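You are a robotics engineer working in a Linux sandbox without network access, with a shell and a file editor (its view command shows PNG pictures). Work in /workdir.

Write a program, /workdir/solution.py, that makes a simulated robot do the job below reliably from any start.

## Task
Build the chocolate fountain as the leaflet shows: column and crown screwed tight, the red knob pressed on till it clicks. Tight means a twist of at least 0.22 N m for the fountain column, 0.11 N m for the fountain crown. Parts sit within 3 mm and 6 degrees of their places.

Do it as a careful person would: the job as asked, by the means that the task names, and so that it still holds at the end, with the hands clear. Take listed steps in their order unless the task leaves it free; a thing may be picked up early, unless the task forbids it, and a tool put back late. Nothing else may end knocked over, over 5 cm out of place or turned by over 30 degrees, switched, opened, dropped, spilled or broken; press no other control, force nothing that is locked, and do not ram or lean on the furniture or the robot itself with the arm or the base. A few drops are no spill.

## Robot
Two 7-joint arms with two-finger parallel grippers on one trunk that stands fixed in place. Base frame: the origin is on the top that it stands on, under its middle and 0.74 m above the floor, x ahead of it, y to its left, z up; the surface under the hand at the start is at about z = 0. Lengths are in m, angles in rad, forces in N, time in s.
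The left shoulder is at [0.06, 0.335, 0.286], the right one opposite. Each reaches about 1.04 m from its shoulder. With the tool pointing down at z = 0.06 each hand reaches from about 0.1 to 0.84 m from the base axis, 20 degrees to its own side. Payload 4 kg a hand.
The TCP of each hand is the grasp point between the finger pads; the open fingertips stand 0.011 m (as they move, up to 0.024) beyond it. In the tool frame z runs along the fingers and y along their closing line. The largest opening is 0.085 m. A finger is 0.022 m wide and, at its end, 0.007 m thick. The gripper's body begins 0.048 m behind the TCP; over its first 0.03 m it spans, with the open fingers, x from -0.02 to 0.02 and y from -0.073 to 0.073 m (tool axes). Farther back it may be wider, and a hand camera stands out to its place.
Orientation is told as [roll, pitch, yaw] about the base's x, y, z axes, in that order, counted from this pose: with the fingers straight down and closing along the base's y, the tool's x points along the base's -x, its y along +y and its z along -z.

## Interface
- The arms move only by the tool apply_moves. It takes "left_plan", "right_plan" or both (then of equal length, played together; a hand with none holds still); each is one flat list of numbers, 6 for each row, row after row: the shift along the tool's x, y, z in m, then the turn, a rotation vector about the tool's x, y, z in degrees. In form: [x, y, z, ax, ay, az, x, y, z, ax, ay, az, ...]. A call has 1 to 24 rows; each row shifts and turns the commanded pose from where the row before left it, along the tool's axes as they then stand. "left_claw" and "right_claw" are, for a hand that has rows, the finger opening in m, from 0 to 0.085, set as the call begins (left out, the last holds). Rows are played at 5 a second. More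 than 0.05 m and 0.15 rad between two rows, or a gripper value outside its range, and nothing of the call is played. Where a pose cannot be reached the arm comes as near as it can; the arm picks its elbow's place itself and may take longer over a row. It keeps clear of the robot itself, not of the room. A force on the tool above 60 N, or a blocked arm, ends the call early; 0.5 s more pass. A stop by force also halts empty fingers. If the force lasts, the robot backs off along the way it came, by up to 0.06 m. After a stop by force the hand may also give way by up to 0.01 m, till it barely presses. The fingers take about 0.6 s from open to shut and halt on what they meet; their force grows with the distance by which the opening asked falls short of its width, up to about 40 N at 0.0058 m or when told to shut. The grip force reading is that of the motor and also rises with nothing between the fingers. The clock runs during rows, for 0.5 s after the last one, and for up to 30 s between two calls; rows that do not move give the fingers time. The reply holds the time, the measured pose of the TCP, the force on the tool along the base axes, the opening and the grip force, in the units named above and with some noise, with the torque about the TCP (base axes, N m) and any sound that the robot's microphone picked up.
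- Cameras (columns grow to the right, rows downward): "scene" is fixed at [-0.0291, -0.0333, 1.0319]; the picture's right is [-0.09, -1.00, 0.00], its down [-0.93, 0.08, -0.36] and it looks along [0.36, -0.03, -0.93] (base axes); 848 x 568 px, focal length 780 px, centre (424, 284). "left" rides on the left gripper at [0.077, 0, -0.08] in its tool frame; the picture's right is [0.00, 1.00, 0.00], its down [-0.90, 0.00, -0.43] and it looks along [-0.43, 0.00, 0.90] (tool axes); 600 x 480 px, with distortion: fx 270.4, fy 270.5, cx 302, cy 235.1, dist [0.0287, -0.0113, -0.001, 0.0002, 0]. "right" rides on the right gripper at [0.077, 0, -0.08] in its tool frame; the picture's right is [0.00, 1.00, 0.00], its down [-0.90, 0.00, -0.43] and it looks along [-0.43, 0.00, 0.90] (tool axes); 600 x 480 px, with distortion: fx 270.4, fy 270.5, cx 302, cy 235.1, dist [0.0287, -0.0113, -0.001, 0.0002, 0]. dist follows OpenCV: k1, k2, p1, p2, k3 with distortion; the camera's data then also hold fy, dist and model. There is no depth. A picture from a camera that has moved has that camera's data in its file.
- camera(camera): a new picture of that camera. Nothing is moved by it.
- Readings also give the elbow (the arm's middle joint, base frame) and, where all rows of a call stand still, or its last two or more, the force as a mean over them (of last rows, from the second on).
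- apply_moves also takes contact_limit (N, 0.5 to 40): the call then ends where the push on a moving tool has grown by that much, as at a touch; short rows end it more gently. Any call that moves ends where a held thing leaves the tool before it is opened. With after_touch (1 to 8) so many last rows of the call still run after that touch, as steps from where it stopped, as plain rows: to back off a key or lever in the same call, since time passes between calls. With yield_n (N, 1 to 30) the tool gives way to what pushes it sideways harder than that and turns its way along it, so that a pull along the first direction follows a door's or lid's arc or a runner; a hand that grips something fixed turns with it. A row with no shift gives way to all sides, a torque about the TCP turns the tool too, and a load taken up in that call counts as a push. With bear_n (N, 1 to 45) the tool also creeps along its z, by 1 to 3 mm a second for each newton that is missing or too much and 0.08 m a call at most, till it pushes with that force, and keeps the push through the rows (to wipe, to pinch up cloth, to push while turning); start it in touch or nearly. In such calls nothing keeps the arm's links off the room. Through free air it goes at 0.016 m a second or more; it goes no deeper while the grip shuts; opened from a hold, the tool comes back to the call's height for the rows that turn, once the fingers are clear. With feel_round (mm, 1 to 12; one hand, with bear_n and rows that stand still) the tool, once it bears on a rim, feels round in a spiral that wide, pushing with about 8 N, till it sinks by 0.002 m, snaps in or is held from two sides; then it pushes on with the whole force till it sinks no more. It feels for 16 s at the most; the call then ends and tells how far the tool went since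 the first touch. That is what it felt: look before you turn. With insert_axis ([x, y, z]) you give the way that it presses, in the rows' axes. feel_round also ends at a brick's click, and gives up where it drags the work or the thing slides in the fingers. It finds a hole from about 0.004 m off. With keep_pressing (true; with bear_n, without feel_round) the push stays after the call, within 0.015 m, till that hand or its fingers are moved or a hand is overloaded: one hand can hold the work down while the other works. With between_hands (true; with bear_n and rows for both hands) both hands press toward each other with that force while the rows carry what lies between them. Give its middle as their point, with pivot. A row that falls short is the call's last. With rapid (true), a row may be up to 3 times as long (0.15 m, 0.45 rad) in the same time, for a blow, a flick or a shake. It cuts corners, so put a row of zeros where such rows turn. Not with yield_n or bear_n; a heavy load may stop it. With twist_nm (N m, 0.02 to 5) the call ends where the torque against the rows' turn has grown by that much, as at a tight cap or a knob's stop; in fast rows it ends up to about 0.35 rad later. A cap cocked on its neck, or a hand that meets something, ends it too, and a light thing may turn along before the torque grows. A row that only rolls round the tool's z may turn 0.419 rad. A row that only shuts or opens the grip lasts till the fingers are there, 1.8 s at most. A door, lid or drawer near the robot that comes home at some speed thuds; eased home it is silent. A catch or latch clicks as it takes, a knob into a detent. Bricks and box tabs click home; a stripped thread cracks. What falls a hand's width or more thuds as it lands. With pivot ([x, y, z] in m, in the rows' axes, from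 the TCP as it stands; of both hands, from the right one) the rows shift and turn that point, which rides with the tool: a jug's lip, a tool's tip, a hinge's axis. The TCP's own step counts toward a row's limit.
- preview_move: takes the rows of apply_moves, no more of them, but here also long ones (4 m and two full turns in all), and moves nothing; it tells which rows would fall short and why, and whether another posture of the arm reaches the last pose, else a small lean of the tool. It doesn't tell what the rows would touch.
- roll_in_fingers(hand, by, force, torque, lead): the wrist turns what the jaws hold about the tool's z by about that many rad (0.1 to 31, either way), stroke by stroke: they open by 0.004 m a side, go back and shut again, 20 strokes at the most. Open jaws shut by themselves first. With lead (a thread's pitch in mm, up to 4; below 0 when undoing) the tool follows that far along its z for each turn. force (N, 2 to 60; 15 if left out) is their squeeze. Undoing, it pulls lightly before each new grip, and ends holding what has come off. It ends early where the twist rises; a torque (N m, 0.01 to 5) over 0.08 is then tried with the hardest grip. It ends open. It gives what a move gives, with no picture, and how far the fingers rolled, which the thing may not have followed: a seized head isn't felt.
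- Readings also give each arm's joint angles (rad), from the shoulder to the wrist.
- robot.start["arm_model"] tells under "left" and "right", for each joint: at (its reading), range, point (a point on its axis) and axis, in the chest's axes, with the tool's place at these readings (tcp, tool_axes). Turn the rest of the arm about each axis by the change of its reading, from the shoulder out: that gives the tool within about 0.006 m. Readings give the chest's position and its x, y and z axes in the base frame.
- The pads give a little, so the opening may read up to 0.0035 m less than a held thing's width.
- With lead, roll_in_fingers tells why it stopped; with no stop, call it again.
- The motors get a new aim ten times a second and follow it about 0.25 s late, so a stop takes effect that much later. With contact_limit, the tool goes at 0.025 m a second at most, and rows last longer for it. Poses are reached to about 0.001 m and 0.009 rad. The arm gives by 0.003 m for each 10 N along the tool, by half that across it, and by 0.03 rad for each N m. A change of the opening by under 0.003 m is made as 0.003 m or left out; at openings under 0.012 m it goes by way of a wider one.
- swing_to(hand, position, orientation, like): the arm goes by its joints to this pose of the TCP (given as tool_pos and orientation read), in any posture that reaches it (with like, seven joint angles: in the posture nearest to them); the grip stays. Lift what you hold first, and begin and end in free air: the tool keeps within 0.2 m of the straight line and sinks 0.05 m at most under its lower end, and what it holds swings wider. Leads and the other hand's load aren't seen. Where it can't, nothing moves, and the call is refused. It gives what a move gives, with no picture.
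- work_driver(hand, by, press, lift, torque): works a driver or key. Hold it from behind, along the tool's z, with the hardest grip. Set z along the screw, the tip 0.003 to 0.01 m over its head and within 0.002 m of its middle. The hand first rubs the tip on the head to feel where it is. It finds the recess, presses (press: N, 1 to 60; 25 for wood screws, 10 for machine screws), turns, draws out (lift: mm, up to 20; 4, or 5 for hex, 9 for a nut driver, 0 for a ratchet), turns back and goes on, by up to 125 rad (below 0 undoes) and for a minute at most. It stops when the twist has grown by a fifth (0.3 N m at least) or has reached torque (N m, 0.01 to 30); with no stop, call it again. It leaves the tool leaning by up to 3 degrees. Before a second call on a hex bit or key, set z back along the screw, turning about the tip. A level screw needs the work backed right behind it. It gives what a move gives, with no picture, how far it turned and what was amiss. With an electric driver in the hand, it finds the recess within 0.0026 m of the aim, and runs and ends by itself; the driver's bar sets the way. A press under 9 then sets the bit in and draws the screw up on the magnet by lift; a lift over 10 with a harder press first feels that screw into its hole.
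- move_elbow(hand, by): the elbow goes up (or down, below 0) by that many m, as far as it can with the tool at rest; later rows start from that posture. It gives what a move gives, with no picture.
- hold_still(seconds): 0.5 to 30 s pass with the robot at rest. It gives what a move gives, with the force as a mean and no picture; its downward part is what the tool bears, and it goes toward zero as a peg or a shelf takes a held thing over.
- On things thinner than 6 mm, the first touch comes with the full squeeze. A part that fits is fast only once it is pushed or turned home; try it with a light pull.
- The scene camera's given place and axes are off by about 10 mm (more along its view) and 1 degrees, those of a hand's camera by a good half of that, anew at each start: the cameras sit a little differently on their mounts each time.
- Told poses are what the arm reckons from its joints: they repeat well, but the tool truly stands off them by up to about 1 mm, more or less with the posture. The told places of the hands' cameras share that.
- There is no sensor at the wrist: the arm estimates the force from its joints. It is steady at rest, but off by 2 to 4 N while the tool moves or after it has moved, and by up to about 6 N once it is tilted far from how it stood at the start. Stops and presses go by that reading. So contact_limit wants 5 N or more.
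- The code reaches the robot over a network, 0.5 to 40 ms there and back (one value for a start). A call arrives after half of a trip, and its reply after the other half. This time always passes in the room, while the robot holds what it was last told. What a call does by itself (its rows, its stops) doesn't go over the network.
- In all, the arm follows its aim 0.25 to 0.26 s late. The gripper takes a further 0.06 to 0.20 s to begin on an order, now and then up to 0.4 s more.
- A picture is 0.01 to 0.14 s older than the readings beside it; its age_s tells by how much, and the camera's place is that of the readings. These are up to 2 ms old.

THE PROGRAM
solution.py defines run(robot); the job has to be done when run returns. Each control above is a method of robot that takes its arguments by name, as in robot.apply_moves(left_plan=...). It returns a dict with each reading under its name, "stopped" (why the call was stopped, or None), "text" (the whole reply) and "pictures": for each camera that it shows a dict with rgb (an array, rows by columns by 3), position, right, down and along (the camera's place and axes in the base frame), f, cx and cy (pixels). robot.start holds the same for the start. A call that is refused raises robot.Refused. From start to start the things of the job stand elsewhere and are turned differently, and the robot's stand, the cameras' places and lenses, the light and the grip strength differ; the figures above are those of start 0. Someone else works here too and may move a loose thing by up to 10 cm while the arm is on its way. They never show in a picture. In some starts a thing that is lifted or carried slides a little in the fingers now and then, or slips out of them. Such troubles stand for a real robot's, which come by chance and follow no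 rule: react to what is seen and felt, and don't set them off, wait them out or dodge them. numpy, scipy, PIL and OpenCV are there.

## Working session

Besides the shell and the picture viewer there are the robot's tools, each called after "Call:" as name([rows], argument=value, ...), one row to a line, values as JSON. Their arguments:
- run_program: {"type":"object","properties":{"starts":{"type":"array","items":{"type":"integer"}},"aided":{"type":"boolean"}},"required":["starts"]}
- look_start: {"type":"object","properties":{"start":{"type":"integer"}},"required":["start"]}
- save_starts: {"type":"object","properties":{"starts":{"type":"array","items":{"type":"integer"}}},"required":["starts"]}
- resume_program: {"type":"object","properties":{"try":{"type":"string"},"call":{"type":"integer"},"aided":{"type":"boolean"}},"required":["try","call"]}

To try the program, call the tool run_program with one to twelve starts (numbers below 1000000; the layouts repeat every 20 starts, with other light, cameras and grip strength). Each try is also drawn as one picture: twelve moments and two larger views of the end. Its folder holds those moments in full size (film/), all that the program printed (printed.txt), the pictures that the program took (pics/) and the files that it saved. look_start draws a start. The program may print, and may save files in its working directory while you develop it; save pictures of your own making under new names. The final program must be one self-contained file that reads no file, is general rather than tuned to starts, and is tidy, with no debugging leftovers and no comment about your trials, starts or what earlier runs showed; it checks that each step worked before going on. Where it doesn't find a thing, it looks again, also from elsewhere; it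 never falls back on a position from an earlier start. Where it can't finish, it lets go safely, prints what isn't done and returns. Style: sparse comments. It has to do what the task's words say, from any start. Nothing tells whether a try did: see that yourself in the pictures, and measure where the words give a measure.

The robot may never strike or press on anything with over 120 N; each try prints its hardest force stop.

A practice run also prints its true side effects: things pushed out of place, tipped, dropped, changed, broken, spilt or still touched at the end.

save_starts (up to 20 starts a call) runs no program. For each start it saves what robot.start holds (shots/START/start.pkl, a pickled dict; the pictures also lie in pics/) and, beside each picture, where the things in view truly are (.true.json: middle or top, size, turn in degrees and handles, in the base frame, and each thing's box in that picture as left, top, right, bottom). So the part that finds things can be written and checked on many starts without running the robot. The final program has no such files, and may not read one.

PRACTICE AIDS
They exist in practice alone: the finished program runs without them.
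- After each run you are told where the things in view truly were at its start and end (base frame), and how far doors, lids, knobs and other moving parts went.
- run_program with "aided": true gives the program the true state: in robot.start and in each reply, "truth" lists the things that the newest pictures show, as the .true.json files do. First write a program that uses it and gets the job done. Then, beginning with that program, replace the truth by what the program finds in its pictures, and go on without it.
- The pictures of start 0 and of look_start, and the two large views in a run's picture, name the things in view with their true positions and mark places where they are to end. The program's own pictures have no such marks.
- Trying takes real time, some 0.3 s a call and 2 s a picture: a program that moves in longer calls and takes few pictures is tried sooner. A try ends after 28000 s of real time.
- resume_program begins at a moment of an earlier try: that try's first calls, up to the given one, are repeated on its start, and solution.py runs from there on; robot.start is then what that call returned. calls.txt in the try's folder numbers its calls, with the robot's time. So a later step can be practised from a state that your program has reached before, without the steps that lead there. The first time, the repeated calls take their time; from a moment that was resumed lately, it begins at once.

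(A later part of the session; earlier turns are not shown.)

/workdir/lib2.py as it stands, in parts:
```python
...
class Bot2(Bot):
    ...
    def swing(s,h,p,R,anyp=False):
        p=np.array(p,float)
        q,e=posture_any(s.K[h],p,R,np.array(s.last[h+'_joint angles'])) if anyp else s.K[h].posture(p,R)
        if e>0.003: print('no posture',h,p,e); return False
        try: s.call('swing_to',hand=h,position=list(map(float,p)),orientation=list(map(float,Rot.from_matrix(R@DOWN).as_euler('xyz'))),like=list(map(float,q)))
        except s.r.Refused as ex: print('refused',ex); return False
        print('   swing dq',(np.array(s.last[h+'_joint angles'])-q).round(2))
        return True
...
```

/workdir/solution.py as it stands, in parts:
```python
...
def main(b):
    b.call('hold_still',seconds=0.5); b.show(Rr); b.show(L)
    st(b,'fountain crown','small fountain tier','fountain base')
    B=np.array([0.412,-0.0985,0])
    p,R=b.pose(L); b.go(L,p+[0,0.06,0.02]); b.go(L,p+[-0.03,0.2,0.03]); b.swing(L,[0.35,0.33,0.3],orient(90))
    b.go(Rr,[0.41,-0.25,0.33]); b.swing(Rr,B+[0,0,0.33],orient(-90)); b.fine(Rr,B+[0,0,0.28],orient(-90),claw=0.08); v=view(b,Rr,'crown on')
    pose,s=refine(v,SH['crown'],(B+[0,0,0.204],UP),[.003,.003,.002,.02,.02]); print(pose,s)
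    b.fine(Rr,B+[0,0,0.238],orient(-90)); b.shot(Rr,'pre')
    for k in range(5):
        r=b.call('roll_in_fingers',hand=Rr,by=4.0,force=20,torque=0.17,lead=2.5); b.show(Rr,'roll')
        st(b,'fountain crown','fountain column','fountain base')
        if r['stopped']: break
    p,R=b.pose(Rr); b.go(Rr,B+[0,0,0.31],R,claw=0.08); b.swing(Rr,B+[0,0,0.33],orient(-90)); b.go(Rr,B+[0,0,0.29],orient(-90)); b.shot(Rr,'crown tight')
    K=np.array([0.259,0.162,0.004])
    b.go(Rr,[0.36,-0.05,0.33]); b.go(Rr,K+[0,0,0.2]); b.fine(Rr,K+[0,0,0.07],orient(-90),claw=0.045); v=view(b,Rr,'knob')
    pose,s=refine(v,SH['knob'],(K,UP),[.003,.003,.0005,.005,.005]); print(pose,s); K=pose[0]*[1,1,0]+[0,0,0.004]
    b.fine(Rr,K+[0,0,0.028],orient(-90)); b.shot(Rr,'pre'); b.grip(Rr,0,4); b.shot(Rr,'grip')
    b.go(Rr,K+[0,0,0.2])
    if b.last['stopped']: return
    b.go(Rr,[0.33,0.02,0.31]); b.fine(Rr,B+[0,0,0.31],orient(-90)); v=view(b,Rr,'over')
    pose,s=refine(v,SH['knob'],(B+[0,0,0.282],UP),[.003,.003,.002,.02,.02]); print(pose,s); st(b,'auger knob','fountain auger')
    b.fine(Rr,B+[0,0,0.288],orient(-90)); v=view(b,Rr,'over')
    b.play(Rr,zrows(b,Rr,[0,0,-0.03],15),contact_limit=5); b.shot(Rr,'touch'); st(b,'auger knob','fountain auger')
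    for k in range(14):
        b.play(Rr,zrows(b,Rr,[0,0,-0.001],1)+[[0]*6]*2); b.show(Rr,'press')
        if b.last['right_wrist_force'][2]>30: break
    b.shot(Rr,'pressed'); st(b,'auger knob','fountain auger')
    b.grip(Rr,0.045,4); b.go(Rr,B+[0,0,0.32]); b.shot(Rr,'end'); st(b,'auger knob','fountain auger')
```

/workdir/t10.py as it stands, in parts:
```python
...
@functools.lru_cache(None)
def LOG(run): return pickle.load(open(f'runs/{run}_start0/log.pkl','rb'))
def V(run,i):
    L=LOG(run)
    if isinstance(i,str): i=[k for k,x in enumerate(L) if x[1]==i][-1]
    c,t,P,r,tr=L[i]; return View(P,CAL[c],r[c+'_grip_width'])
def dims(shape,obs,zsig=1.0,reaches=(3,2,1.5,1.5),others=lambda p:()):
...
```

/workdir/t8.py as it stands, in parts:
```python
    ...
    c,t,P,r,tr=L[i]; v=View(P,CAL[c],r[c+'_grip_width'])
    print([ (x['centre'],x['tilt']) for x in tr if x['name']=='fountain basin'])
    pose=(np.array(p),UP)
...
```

View /workdir/v/a.png

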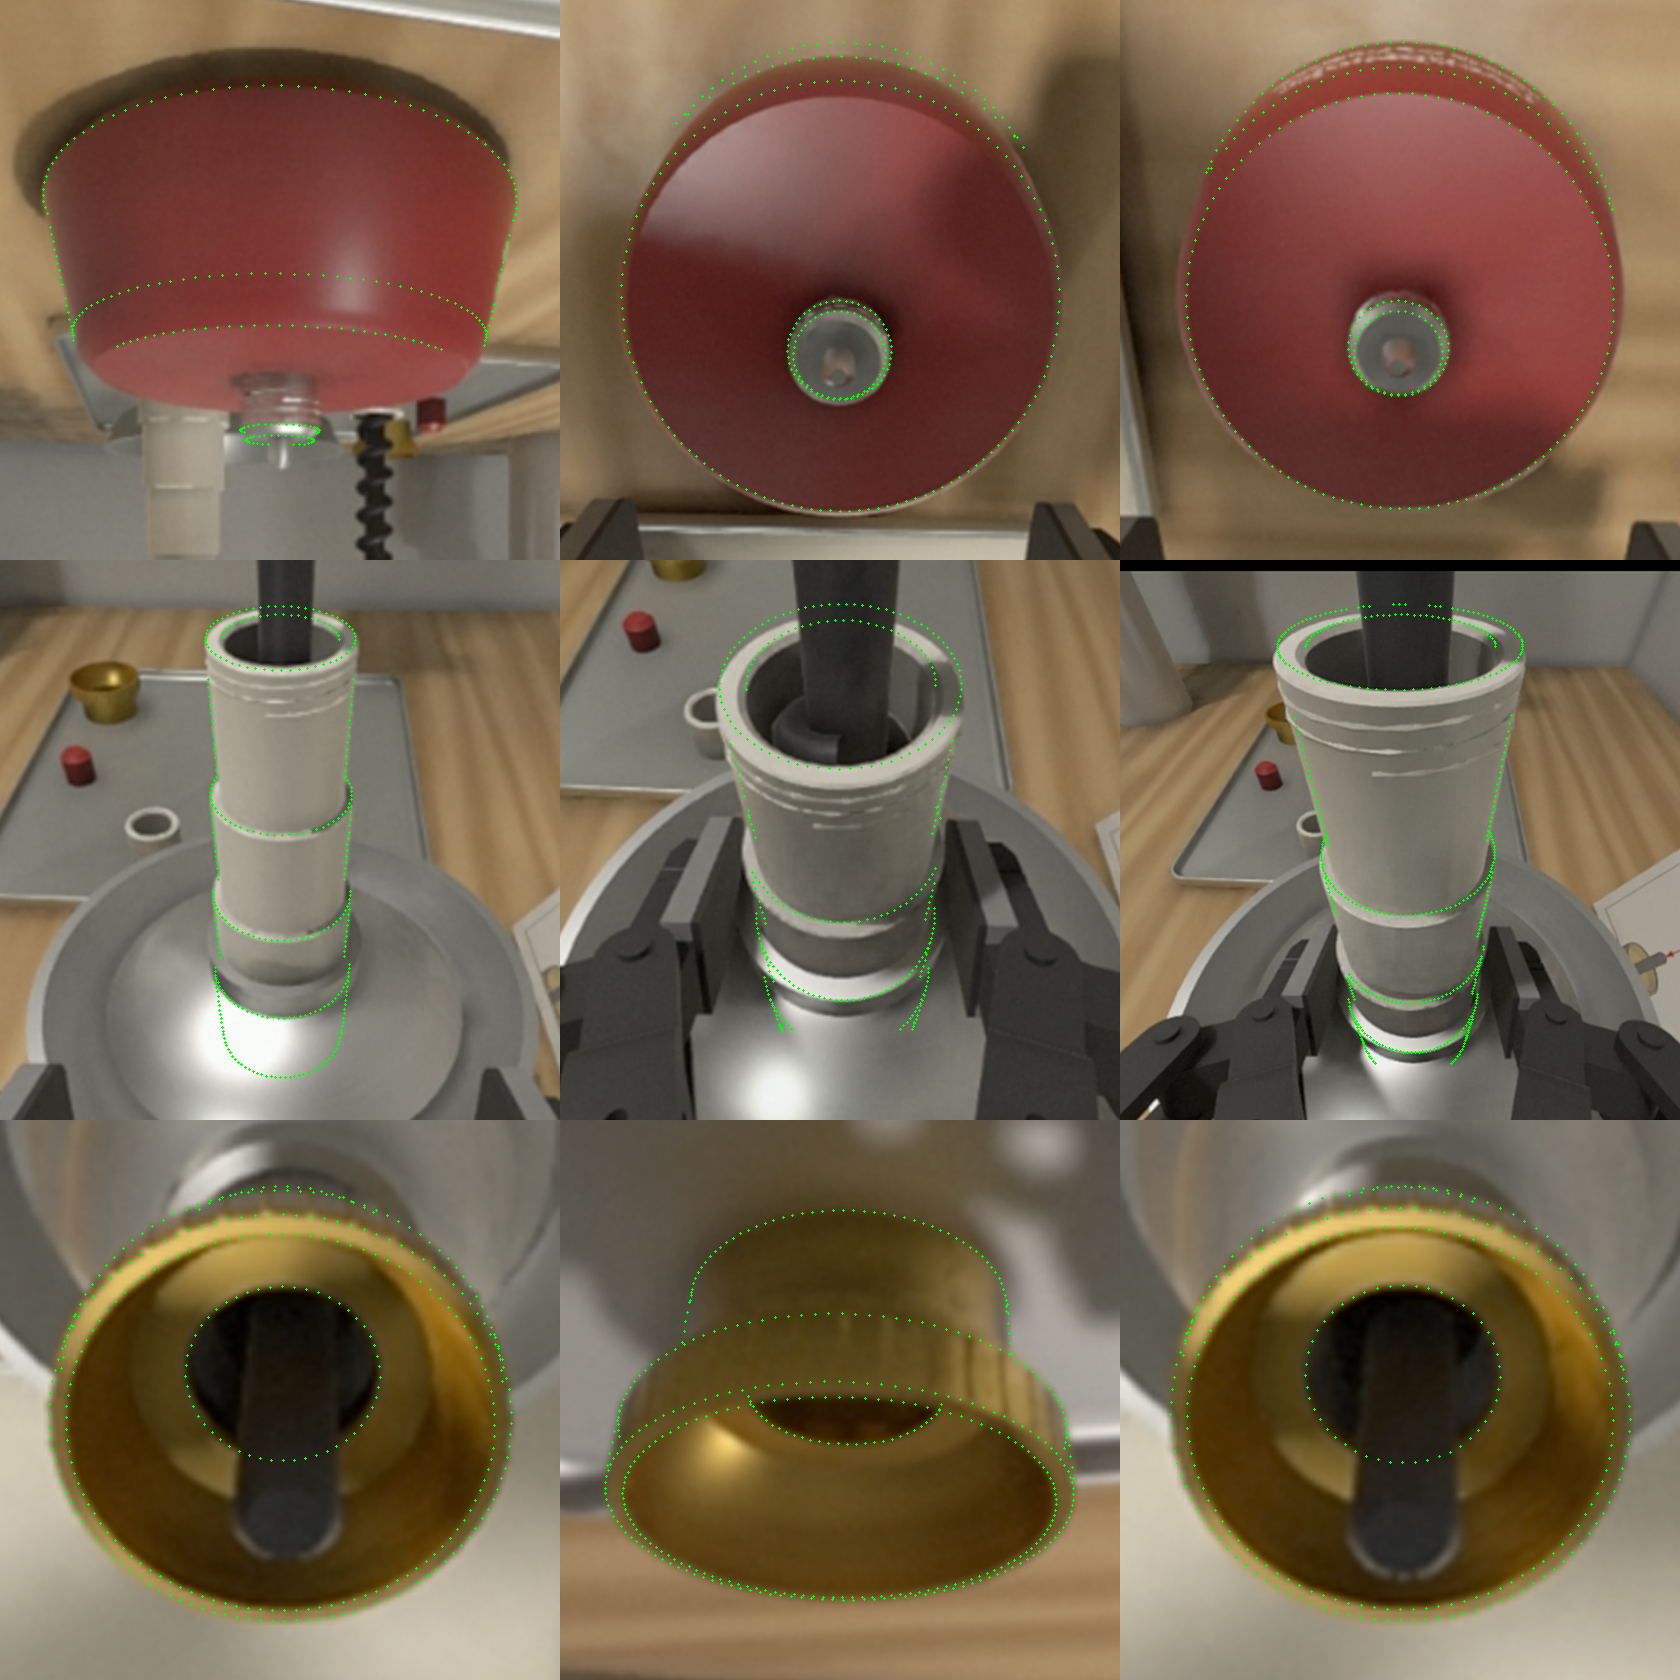

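```bash
mkdir -p /workdir/src && cd /workdir && cat > src/a_head.py <<'EOF'
"""Builds the chocolate fountain: finds the parts with the hand cameras, stacks, screws and presses them."""
import cv2
import numpy as np
from scipy.optimize import least_squares
from scipy.spatial.transform import Rotation as Rot

UP = np.array([0.0, 0.0, 1.0])
DOWN = np.diag([-1.0, 1.0, -1.0])
CAMERA_AT = np.array([0.077, 0.0, -0.08])
CAMERA_AXES = Rot.from_euler('zy', [90, -25.5], degrees=True).as_matrix()
TRAY = 0.004


def unit(v):
    return v / (np.linalg.norm(v, axis=-1, keepdims=True) + 1e-12)


def wrap(angle):
    return (angle + np.pi) % (2 * np.pi) - np.pi


def orient(yaw=0.0, pitch=0.0, roll=0.0):
    return Rot.from_euler('xyz', [roll, pitch, yaw], degrees=True).as_matrix() @ DOWN


def tilted(axis):
    """The shortest turn that takes the vertical into this axis."""
    x, y, z = axis
    k = 1 / (1 + z)
    return np.array([[1 - k * x * x, -k * x * y, x], [-k * x * y, 1 - k * y * y, y], [-x, -y, z]])


def circle(r, z, n):
    a = np.linspace(0, 2 * np.pi, n, endpoint=False)
    return np.c_[r * np.cos(a), r * np.sin(a), np.full(n, z)]


def finger_reach(opening):
    """How far the fingertips stand beyond the TCP."""
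    return 0.05715 * np.sqrt(1 - (opening / 0.1143 - 0.099) ** 2) - 0.0327


EOF
cat > src/b_shape.py <<'EOF'
class Shape:
    """A body of revolution: half sections, circular edges and straight flanks as (radius, height) in mm.

    Its pose is (foot, axis).
    """
    CELL = 0.0005

    def __init__(self, sections, rings, flanks=(), colour='pale'):
        self.sections = [np.array(s) / 1000 for s in sections]
        self.rings = np.reshape(rings, (-1, 2)) / 1000
        self.flanks = np.reshape(flanks, (-1, 2, 2)) / 1000
        self.colour = colour
        self.radius, self.height = np.vstack(self.sections).max(0)
        solid = np.zeros((int(self.height / self.CELL) + 4, int(self.radius / self.CELL) + 4), np.uint8)
        for section in self.sections:
            cv2.fillPoly(solid, [np.rint(section / self.CELL + [0, 1]).astype(np.int32)], 1)
        self.solid = cv2.erode(solid, np.ones((3, 3), np.uint8)) > 0
        cells = np.argwhere(self.solid) * self.CELL
        z, r = cells[np.random.default_rng(0).choice(len(cells), 40)].T
        self.inside = circle(1, 0, 40) * r[:, None] + UP * z[:, None]

    @classmethod
    def stack(cls, levels):
        raised = [(shape, UP[1:] * z) for shape, z in levels]
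        return cls([(s + up) * 1000 for shape, up in raised for s in shape.sections],
                   np.vstack([shape.rings + up for shape, up in raised]) * 1000,
                   np.vstack([shape.flanks + up for shape, up in raised]) * 1000, levels[-1][0].colour)

    def hides(self, pose, points, eye):
        R = tilted(pose[1])
        points, eye = (points - pose[0]) @ R, (eye - pose[0]) @ R
        way = unit(eye - points)
        nearest = ((UP * self.height / 2 - points) * way).sum(1)
        span = np.hypot(self.radius, self.height / 2)
        steps = np.maximum(nearest[:, None] + np.arange(-span, span, 0.0015), 0.001).astype(np.float32)
        x, y, z = (p[:, None] + w[:, None] * steps for p, w in zip(np.float32(points.T), np.float32(way.T)))
        rows, columns = self.solid.shape
        r = np.minimum(np.sqrt(x * x + y * y) / self.CELL + 0.5, columns - 1).astype(int)
        return self.solid[(z / self.CELL + 1.5).clip(0, rows - 1).astype(int), r].any(1)

    def outline(self, pose, eye, spacing):
        """Points and tangents, in the shape's own axes, of the lines that it may show to an eye."""
        eye = (eye - pose[0]) @ tilted(pose[1])
        points = [circle(r, z, int(np.clip(2 * np.pi * r / spacing, 12, 100))) for r, z in self.rings]
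        tangents = [unit(np.cross(UP, ring)) for ring in points]
        for (r0, z0), (r1, z1) in self.flanks:
            cos = (r0 + (r1 - r0) / (z1 - z0) * (eye[2] - z0)) / (np.hypot(eye[0], eye[1]) + 1e-9)
            if abs(cos) > 0.9:
                continue
            for a in np.arctan2(eye[1], eye[0]) + np.array([1, -1]) * np.arccos(cos):
                low, high = (np.array([r * np.cos(a), r * np.sin(a), z]) for r, z in ((r0, z0), (r1, z1)))
                n = int(np.clip(np.linalg.norm(np.cross(high - low, unit(eye - low))) / spacing, 2, 30))
                points.append(low + np.linspace(0.1, 0.9, n)[:, None] * (high - low))
                tangents.append(np.tile(unit(high - low), (n, 1)))
        return np.vstack(points), np.vstack(tangents)


def tier(skirt, outer, inner):
    waist = (skirt + outer) / 2 + 2
    return Shape([[(skirt, 0), (waist, 12), (outer, 20), (outer, 32), (inner, 32), (inner, 20), (waist - 3, 10),
                   (skirt - 3, 0)]],
                 [(outer, 32), (inner, 32), (skirt, 0), (outer, 20), (inner, 20)], [((outer, 20), (outer, 32))])


SHAPES = {
    'base': Shape([[(0, 0), (60, 0), (60, 7), (72, 7), (62.5, 51), (58.5, 55), (12.5, 55), (12.5, 70), (10, 73),
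                    (3, 73), (3, 83), (0, 83)]],
                  [(72, 7), (58.5, 55), (12.6, 70)], [((71.5, 9), (63, 50))], 'red'),
    'basin': Shape([[(13, 0), (62, 0), (82, 12), (92, 34), (86.8, 34), (77, 14), (60, 3), (13, 3)]],
                   [(92.1, 34), (86.8, 34), (13.2, 3)]),
    'column': Shape([[(13, 0), (24.5, 0), (24.5, 39), (22, 40), (22, 74.5), (19.5, 75.5), (19.5, 110), (17, 111),
                      (17, 149), (13, 149)]],
                    [(17, 149), (13.1, 149), (19.5, 110), (22, 74.5), (24.5, 39), (24.5, 0)],
                    [((24.5, 0), (24.5, 39)), ((22, 41), (22, 74)), ((19.5, 76), (19.5, 110)),
                     ((17, 112), (17, 146))]),
    'auger': Shape([[(0, 0), (11.3, 0), (11.3, 13), (9, 13), (9, 130), (6, 130), (6, 177), (4.5, 180), (0, 180)]],
                   [(4.5, 180), (11.3, 0)], [((6, 135), (6, 176)), ((11, 0), (11, 130))], 'dark'),
    'large tier': tier(66.8, 26.5, 22.4),
    'middle tier': tier(53.8, 24.1, 19.8),
    'small tier': tier(40.8, 21.6, 17.4),
    'crown': Shape([[(18, 0), (22, 0), (22, 12), (27.8, 20), (27.8, 29), (25.6, 29), (25.6, 21), (19, 13),
                     (12.8, 13), (12.8, 10), (18, 10)]],
                   [(27.8, 29), (25.6, 29), (22, 0), (12.8, 13), (27.8, 20)],
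                   [((27.8, 20), (27.8, 29)), ((22, 0), (22, 12))], 'gold'),
    'knob': Shape([[(0, 0), (10.8, 0), (10.8, 19.4), (7.2, 23), (0, 23)]],
                  [(10.8, 19.4), (7.2, 23), (10.6, 0)], [((10.8, 0), (10.8, 19))], 'red'),
}


EOF
cat > src/c_vision.py <<'EOF'
class View:
    """A hand camera's picture. The mount is the camera's shift and turn from where it is told to be."""

    def __init__(self, picture, opening, mount):
        self.focus = np.array([picture['f'], picture.get('fy', picture['f'])])
        self.middle = np.array([picture['cx'], picture['cy']])
        lens = np.diag([*self.focus, 1.0])
        lens[:2, 2] = self.middle
        rgb = np.float32(picture['rgb'])
        self.size = np.array(rgb.shape[1::-1])
        maps = cv2.initUndistortRectifyMap(lens, np.array(picture.get('dist', np.zeros(5)), float), None, lens,
                                           rgb.shape[1::-1], cv2.CV_32FC1)
        self.image = cv2.GaussianBlur(cv2.remap(rgb, *maps, cv2.INTER_CUBIC, borderMode=cv2.BORDER_REPLICATE),
                                      (0, 0), 0.7).clip(0, 255)
        self.frame = cv2.erode(cv2.remap(np.ones(rgb.shape[:2], np.uint8), *maps, cv2.INTER_NEAREST),
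                               np.ones((9, 9), np.uint8), borderValue=0)
        axes = np.column_stack([picture['right'], picture['down'], picture['along']])
        self.told = np.array(picture['position'], float), Rot.from_matrix(axes).as_matrix()
        self.opening = opening
        self.find_edges()
        self.find_colours()
        self.remount(mount)

    def find_edges(self):
        gx, gy = (cv2.Sobel(self.image, cv2.CV_32F, *d, scale=1 / 8) for d in ((1, 0), (0, 1)))
        doubled = (gx * gx - gy * gy).mean(2) + 2j * (gx * gy).mean(2)
        slope, angle = np.sqrt(np.abs(doubled)), np.angle(doubled) / 2
        self.grain = max(0.8, float(np.median(slope)))
        y, x = np.indices(slope.shape, np.float32)
        sides = [cv2.remap(slope, x + s * np.cos(angle), y + s * np.sin(angle), cv2.INTER_LINEAR) for s in (1, -1)]
        ridge = (slope >= np.maximum(*sides)) * self.trust(slope)
        thin = np.dstack([ridge * np.cos(2 * angle), ridge * np.sin(2 * angle)]).astype(np.float32)
        self.fields = []
        for blur in (2.2, 1.0):
            field = cv2.GaussianBlur(thin, (0, 0), blur) * np.float32(2.5 * blur)
            self.fields.append(field / np.maximum(1, np.linalg.norm(field, axis=2, keepdims=True)))

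    def find_colours(self):
        r, g, b = np.moveaxis(self.image, 2, 0)
        total = r + g + b + 10
        red = ((r - 2 * g + b) / total - 0.06) / 0.12
        self.colours = {'red': red.clip(0, 1),
                        'gold': np.minimum((0.2 - b / total) / 0.06, 1 - red).clip(0, 1),
                        'pale': np.minimum((b / total - 0.22) / 0.05, 1 - red).clip(0, 1),
                        'dark': ((100 - self.image.max(2)) / 40).clip(0, 1)}

    def trust(self, slope):
        return slope ** 2 / (slope ** 2 + (3 * self.grain) ** 2)

    def placed(self, mount):
        return self.told[0] + self.told[1] @ mount[:3], self.told[1] @ Rot.from_rotvec(mount[3:]).as_matrix()

    def remount(self, mount):
        self.eye, self.axes = self.placed(mount)
        self.tool_axes = self.told[1] @ CAMERA_AXES.T
        self.tool = self.told[0] - self.tool_axes @ CAMERA_AT
        w, tip = self.opening / 2, finger_reach(self.opening)
        gripper = [[(0.022, y, -0.046) for y in (-0.04, 0.04)] + [(0.04, y, -0.075) for y in (-0.04, 0.04)]]
        for s in (1, -1):
            gripper.append([(0.012, s * (w + y), tip + z)
                            for y, z in ((-0.001, 0.001), (0.009, 0.001), (0.018, -0.04), (-0.001, -0.04))])
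            gripper.append([(0.021, s * y, z) for y, z in ((w + 0.003, tip - 0.034), (w + 0.025, tip - 0.032),
                                                           (0.08, -0.06), (0.006, -0.07))])
        self.free = self.frame.copy()
        for block in gripper:
            corners = np.vstack([block, np.array(block) * [-1, 1, 1]]) @ self.tool_axes.T + self.tool
            cv2.fillConvexPoly(self.free, cv2.convexHull(np.rint(self.project(corners)).astype(np.int32)), 0)

    def project(self, points, mount=None):
        eye, axes = (self.eye, self.axes) if mount is None else self.placed(mount)
        q = (points - eye) @ axes
        return q[..., :2] / np.maximum(q[..., 2:], 0.01) * self.focus + self.middle

    def read(self, plane, pixels, how=cv2.INTER_LINEAR):
        flat = np.float32(pixels).reshape(len(pixels), -1, 2)
        return cv2.remap(plane, flat, None, how).reshape(*pixels.shape[:-1], *plane.shape[2:])

    def shows(self, points):
        return self.read(self.free, self.project(points), cv2.INTER_NEAREST) > 0

    def lines(self, shape, pose, others=(), step=2.5):
        """The visible outline: points in the shape's axes and their normals in the picture."""
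        distance = np.linalg.norm(self.eye - pose[0] - pose[1] * shape.height / 2)
        points, tangents = shape.outline(pose, self.eye, step * distance / self.focus[0])
        R = tilted(pose[1])
        world = pose[0] + points @ R.T
        seen = self.shows(world)
        for other, at in [(shape, pose), *others]:
            seen[seen] = ~other.hides(at, world[seen], self.eye)
        along = unit(self.project(world[seen] + 1e-4 * tangents[seen] @ R.T) - self.project(world[seen]))
        return points[seen], along[:, ::-1] * [-1, 1]

    def match(self, points, normals, level):
        """For each placing of an outline, the summed agreement of the picture's edges with it."""
        x, y = normals.T
        return (self.read(self.fields[level], self.project(points)) * np.c_[x * x - y * y, 2 * x * y]).sum((1, 2))

    def tint(self, shape, points):
        seen = self.shows(points)
        return (self.read(self.colours[shape.colour], self.project(points)) * seen).sum(-1) / (seen.sum(-1) + 1)

    def edges(self, points, normals, reach):
        """The edge nearest to each point along its normal, and how far it can be trusted."""
        pixels, steps = self.project(points), np.arange(-reach - 1, reach + 1.01, 0.5)
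        beside = np.array([-1.0, 0.0, 1.0])[:, None] * (normals[:, None, ::-1] * [1, -1])
        grid = (pixels[:, None] + beside)[:, None] + (steps[:, None] * normals[:, None])[:, :, None]
        colours = self.read(self.image, grid, cv2.INTER_CUBIC).mean(2)
        slope = np.linalg.norm(colours[:, 2:] - colours[:, :-2], axis=2) / np.sqrt(3)
        before, at, after = slope[:, :-2], slope[:, 1:-1], slope[:, 2:]
        merit = ((at >= before) & (at > after)) * self.trust(at) / (1 + (steps[2:-2] / reach) ** 2)
        best = np.arange(len(pixels)), merit.argmax(1)
        a, b, c = before[best], at[best], after[best]
        shift = steps[2:-2][best[1]] + 0.5 * np.clip((a - c) / (2 * (a - 2 * b + c) - 1e-9), -0.5, 0.5)
        return pixels + normals * shift[:, None], self.trust(b) * (merit[best] > 0)


def carried(pose, points):
    return pose[0] + points @ tilted(pose[1]).T


def fit(views, shape, pose, spread, others=(), pivot=0.0):
    """The best pose near the given one, and the share of the visible outline that the pictures bear out.

    Spread is the doubt sideways, in height and in tilt; tilts are about the height pivot.
    """
    scale = np.array(spread)[[0, 0, 1, 2, 2]]
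    frame = tilted(pose[1])
    rng = np.random.default_rng(0)

    def moved(x):
        axis = unit(frame @ np.r_[x[3:] * scale[3:], 1.0])
        return pose[0] + x[:3] * scale[:3] + pivot * (pose[1] - axis), axis

    def outlines(at, step):
        found = [(view, *view.lines(shape, at, others, step)) for view in views]
        return [line for line in found if len(line[1]) >= 8]

    def agreement(xs, level):
        total = 0
        for view, points, normals in rough:
            x, y, z = (points - UP * pivot).T
            ways = np.stack([np.tile(e, (len(x), 1)) for e in np.eye(3)]
                            + [np.c_[z, 0 * z, -x] @ frame.T, np.c_[0 * z, z, -y] @ frame.T])
            total = total + view.match(carried(pose, points) + np.tensordot(xs * scale, ways, 1), normals, level)
        return total / sum(len(line[1]) for line in rough) - 0.004 * (xs ** 2).sum(1)

    def polish(x):
        lines = outlines(moved(x), 2.5)
        if not lines:
            return moved(x), 0.0
        for reach in (2.5, 1.5):
            marks = [view.edges(carried(moved(x), points), normals, reach) for view, points, normals in lines]
            weight = np.concatenate([w for _, w in marks])

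            def misfit(x):
                return np.concatenate([((view.project(carried(moved(x), points)) - found) * normals).sum(1)
                                       for (view, points, normals), (found, _) in zip(lines, marks)])
            x = least_squares(lambda x: np.r_[misfit(x) * weight, x], x, loss='soft_l1', f_scale=0.3, max_nfev=15).x
        return moved(x), float(np.mean(weight * np.exp(-(misfit(x) / 0.8) ** 2)))

    rough = outlines(pose, 5.0)
    if not rough:
        return pose, 0.0
    xs = rng.normal(size=(3000, 5)) * rng.uniform(0.3, 1.6, (3000, 1))
    for level, keep, step in ((0, 60, 0.3), (0, 60, 0.15), (1, 30, 0.07)):
        xs = xs[np.argsort(-agreement(xs, level))[:keep]]
        xs = np.vstack([xs, np.repeat(xs, 25, 0) + rng.normal(size=(25 * keep, 5)) * step])
    return max(map(polish, (np.zeros(5), xs[agreement(xs, 1).argmax()])), key=lambda found: found[1])


def scan(views, shape, middle, half, z, taken=()):
    """The likeliest places, within a rectangle, for a shape standing upright at height z."""
    tile = 0.06
    steps = np.arange(-tile / 2, tile / 2, 0.003)
    offsets = np.stack(np.meshgrid(steps, steps, 0.0), -1).reshape(-1, 3)
    counts = np.ceil(np.array(half) / tile - 0.5).astype(int)
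    found = []
    for cell in np.ndindex(*(2 * counts + 1)):
        foot = np.r_[middle[:2] + (cell - counts) * tile, z]
        near = sorted((view for view in views if view.shows(foot + shape.inside).mean() > 0.6),
                      key=lambda view: np.linalg.norm(view.eye - foot))[:3]
        tints = [view.tint(shape, foot + offsets[:, None] + shape.inside) for view in near]
        if not near or np.mean(tints, 0).max() < 0.4:
            continue
        lines = [(view, *view.lines(shape, (foot, UP), step=4.0)) for view in near]
        edges = sum(view.match(foot + offsets[:, None] + points, normals, 0) / (len(points) + 10)
                    for view, points, normals in lines if len(points))
        score = np.mean(tints, 0) * edges / (len(near) + 0.3)
        for other, at in taken:
            score[np.linalg.norm((foot + offsets - at[0])[:, :2], axis=1) < 0.8 * max(other.radius, shape.radius)] = 0
        found.append((score.max(), foot + offsets[score.argmax()]))
    return [foot for _, foot in sorted(found, key=lambda entry: -entry[0])[:4]]


def detect(views, shape, middle, half, z, taken=(), doubt=0.001):
    best = None, 0.0
    for foot in scan(views, shape, middle, half, z, taken):
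        near = [view for view in views if view.shows(foot + shape.inside).mean() > 0.6]
        if near:
            pose, score = fit(near, shape, (foot, UP), (0.002 + doubt, doubt, 0.002), taken)
            score *= min(1, 1.3 * np.mean([view.tint(shape, carried(pose, shape.inside)) for view in near]))
            best = max(best, (pose, score), key=lambda found: found[1])
    return best


def solve_mount(sightings, mount):
    """The mount that makes several views of upright parts agree. A sighting is (view, name, pose, other parts)."""
    names = sorted({name for _, name, _, _ in sightings})
    marks = []
    for view, name, pose, others in sightings:
        points, normals = view.lines(SHAPES[name], pose, others)
        marks.append((view, name, points, normals, *view.edges(carried(pose, points), normals, 1.5)))

    def misfit(x):
        feet = dict(zip(names, x[6:].reshape(-1, 3)))
        edges = [((view.project(feet[name] + points, x[:6]) - found) * normals).sum(1) * weight
                 for view, name, points, normals, found, weight in marks]
        return np.concatenate(edges + [x[:3] / 0.01, x[3:6] / 0.01, (x[8::3] - levels) / 0.00002])

    levels = np.array([0.0 if name == 'base' else TRAY for name in names])
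    feet = [np.median([pose[0] for _, other, pose, _ in sightings if other == name], 0) for name in names]
    x = np.r_[mount, np.c_[np.array(feet)[:, :2], levels].ravel()]
    for scale in (3.0, 0.4):
        x = least_squares(misfit, x, loss='soft_l1', f_scale=scale, x_scale=0.001, max_nfev=40).x
    return x[:6], float(np.median(np.abs(misfit(x))))


EOF
cat > vt.py <<'EOF'
import pickle,functools,time,sys
exec(''.join(open(f'/workdir/src/{f}.py').read() for f in ('a_head','b_shape','c_vision')))
np.set_printoptions(precision=4,suppress=True,linewidth=200)
CAL={'left':np.r_[8.1e-3,-9.55e-3,-12.45e-3,np.radians([-0.32,0.02,-0.05])],'right':np.r_[3.05e-3,5.25e-3,-6.03e-3,np.radians([0.25,-0.12,-0.61])]}
@functools.lru_cache(3)
def LOG(run): return pickle.load(open(f'runs/{run}_start0/log.pkl','rb'))
def V(run,i,cal=True):
    L=LOG(run)
    if isinstance(i,str): i=[k for k,x in enumerate(L) if x[1]==i][-1]
    c,t,P,r,tr=L[i]; return View(P,r[c+'_grip_width'],CAL[c]*cal)
def overlay(v,shape,pose,size=420,text=None,others=(),draw=True):
    pts=carried(pose,np.vstack([circle(r,z,16) for r,z in np.vstack(shape.sections)]))
    u=v.project(pts); lo,hi=u.min(0),u.max(0); m=(lo+hi)/2; half=min(max(hi-lo)/2*1.15+4,300); s=size/(2*half)
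    M=np.array([[s,0,size/2-s*m[0]],[0,s,size/2-s*m[1]]])
    im=cv2.warpAffine((255*(v.image[...,::-1]/255.)**0.75).astype('u1'),M,(size,size),flags=cv2.INTER_CUBIC)
    if draw:
        p,_=v.lines(shape,pose,others)
        if len(p):
            for q in v.project(carried(pose,p)): cv2.circle(im,tuple(np.rint(M@[*q,1]).astype(int)),1,(0,255,0),-1)
    if text: cv2.putText(im,text,(4,14),0,0.45,(0,255,255),1)
    return im
def grid(ims,cols,out='v/a.png'):
    ims=list(ims)
    while len(ims)%cols: ims.append(np.zeros_like(ims[0]))
    cv2.imwrite(out,np.vstack([np.hstack(ims[i:i+cols]) for i in range(0,len(ims),cols)]))
TRUTH=pickle.load(open('truth.pkl','rb'))
LONG={'base':'fountain base','basin':'fountain basin','column':'fountain column','auger':'fountain auger','large tier':'large fountain tier','middle tier':'middle fountain tier','small tier':'small fountain tier','crown':'fountain crown','knob':'auger knob'}
B=np.array([0.412,-0.0985,0])
EOF
cat > t11.py <<'EOF'
from vt import *
ims=[]
for run,i,n,p,sp,pv in (('006',11,'base',B,(.003,.001,.003),0),('006',2,'base',B,(.003,.001,.003),0),('006',10,'base',B,(.003,.001,.003),0),
   ('006',13,'basin',[0.404,0.2172,0.034],(.004,.003,.03),0.03),('012',9,'column',B+[0,0,.058],(.003,.001,.003),0),('011',4,'auger',[0.3291,0.069,0.2389],(.003,.003,.02),0.16),
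   ('014','over','knob',[0.4115,-0.0987,0.2593],(.003,.003,.03),0.01),('007',13,'column',[.439,.065,.119],(.003,.003,.02),.13),('013',17,'crown',[0.263,0.262,0.274],(.003,.003,.03),.025)):
    t=time.time(); v=V(run,i); t1=time.time(); pose,s=fit([v],SHAPES[n],(np.array(p),UP),sp,pivot=pv); print(n,pose,round(s,2),'grain %.2f  t %.2f %.2f'%(v.grain,t1-t,time.time()-t1))
    ims.append(overlay(v,SHAPES[n],pose,520,text=n))
grid(ims,3)
EOF
python t11.py
```

```text
base (array([ 0.4127, -0.0983, -0.0016]), array([-0.0013,  0.007 ,  1.    ])) 0.65 grain 0.80  t 0.10 0.14
base (array([ 0.4122, -0.1002, -0.0004]), array([-0.0007, -0.0057,  1.    ])) 0.64 grain 0.80  t 0.09 0.11
base (array([ 0.412 , -0.0999, -0.0014]), array([0.0122, 0.0012, 0.9999])) 0.78 grain 0.88  t 0.08 0.09
basin (array([0.4088, 0.2147, 0.0352]), array([0.0081, 0.0108, 0.9999])) 0.82 grain 0.80  t 0.07 0.08
column (array([ 0.412 , -0.0998,  0.0579]), array([ 0.0002, -0.0034,  1.    ])) 0.49 grain 0.80  t 0.12 0.23
auger (array([0.3287, 0.0683, 0.2386]), array([-0.0007, -0.0009,  1.    ])) 0.88 grain 0.91  t 0.09 0.05
knob (array([ 0.4118, -0.099 ,  0.2591]), array([ 0.0035, -0.0183,  0.9998])) 0.52 grain 1.06  t 0.09 0.05
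column (array([0.4387, 0.0649, 0.1175]), array([-0.003 , -0.0014,  1.    ])) 0.7 grain 0.92  t 0.11 0.11
crown (array([0.2621, 0.2614, 0.2735]), array([0.0071, 0.0051, 1.    ])) 0.55 grain 0.80  t 0.11 0.13
```

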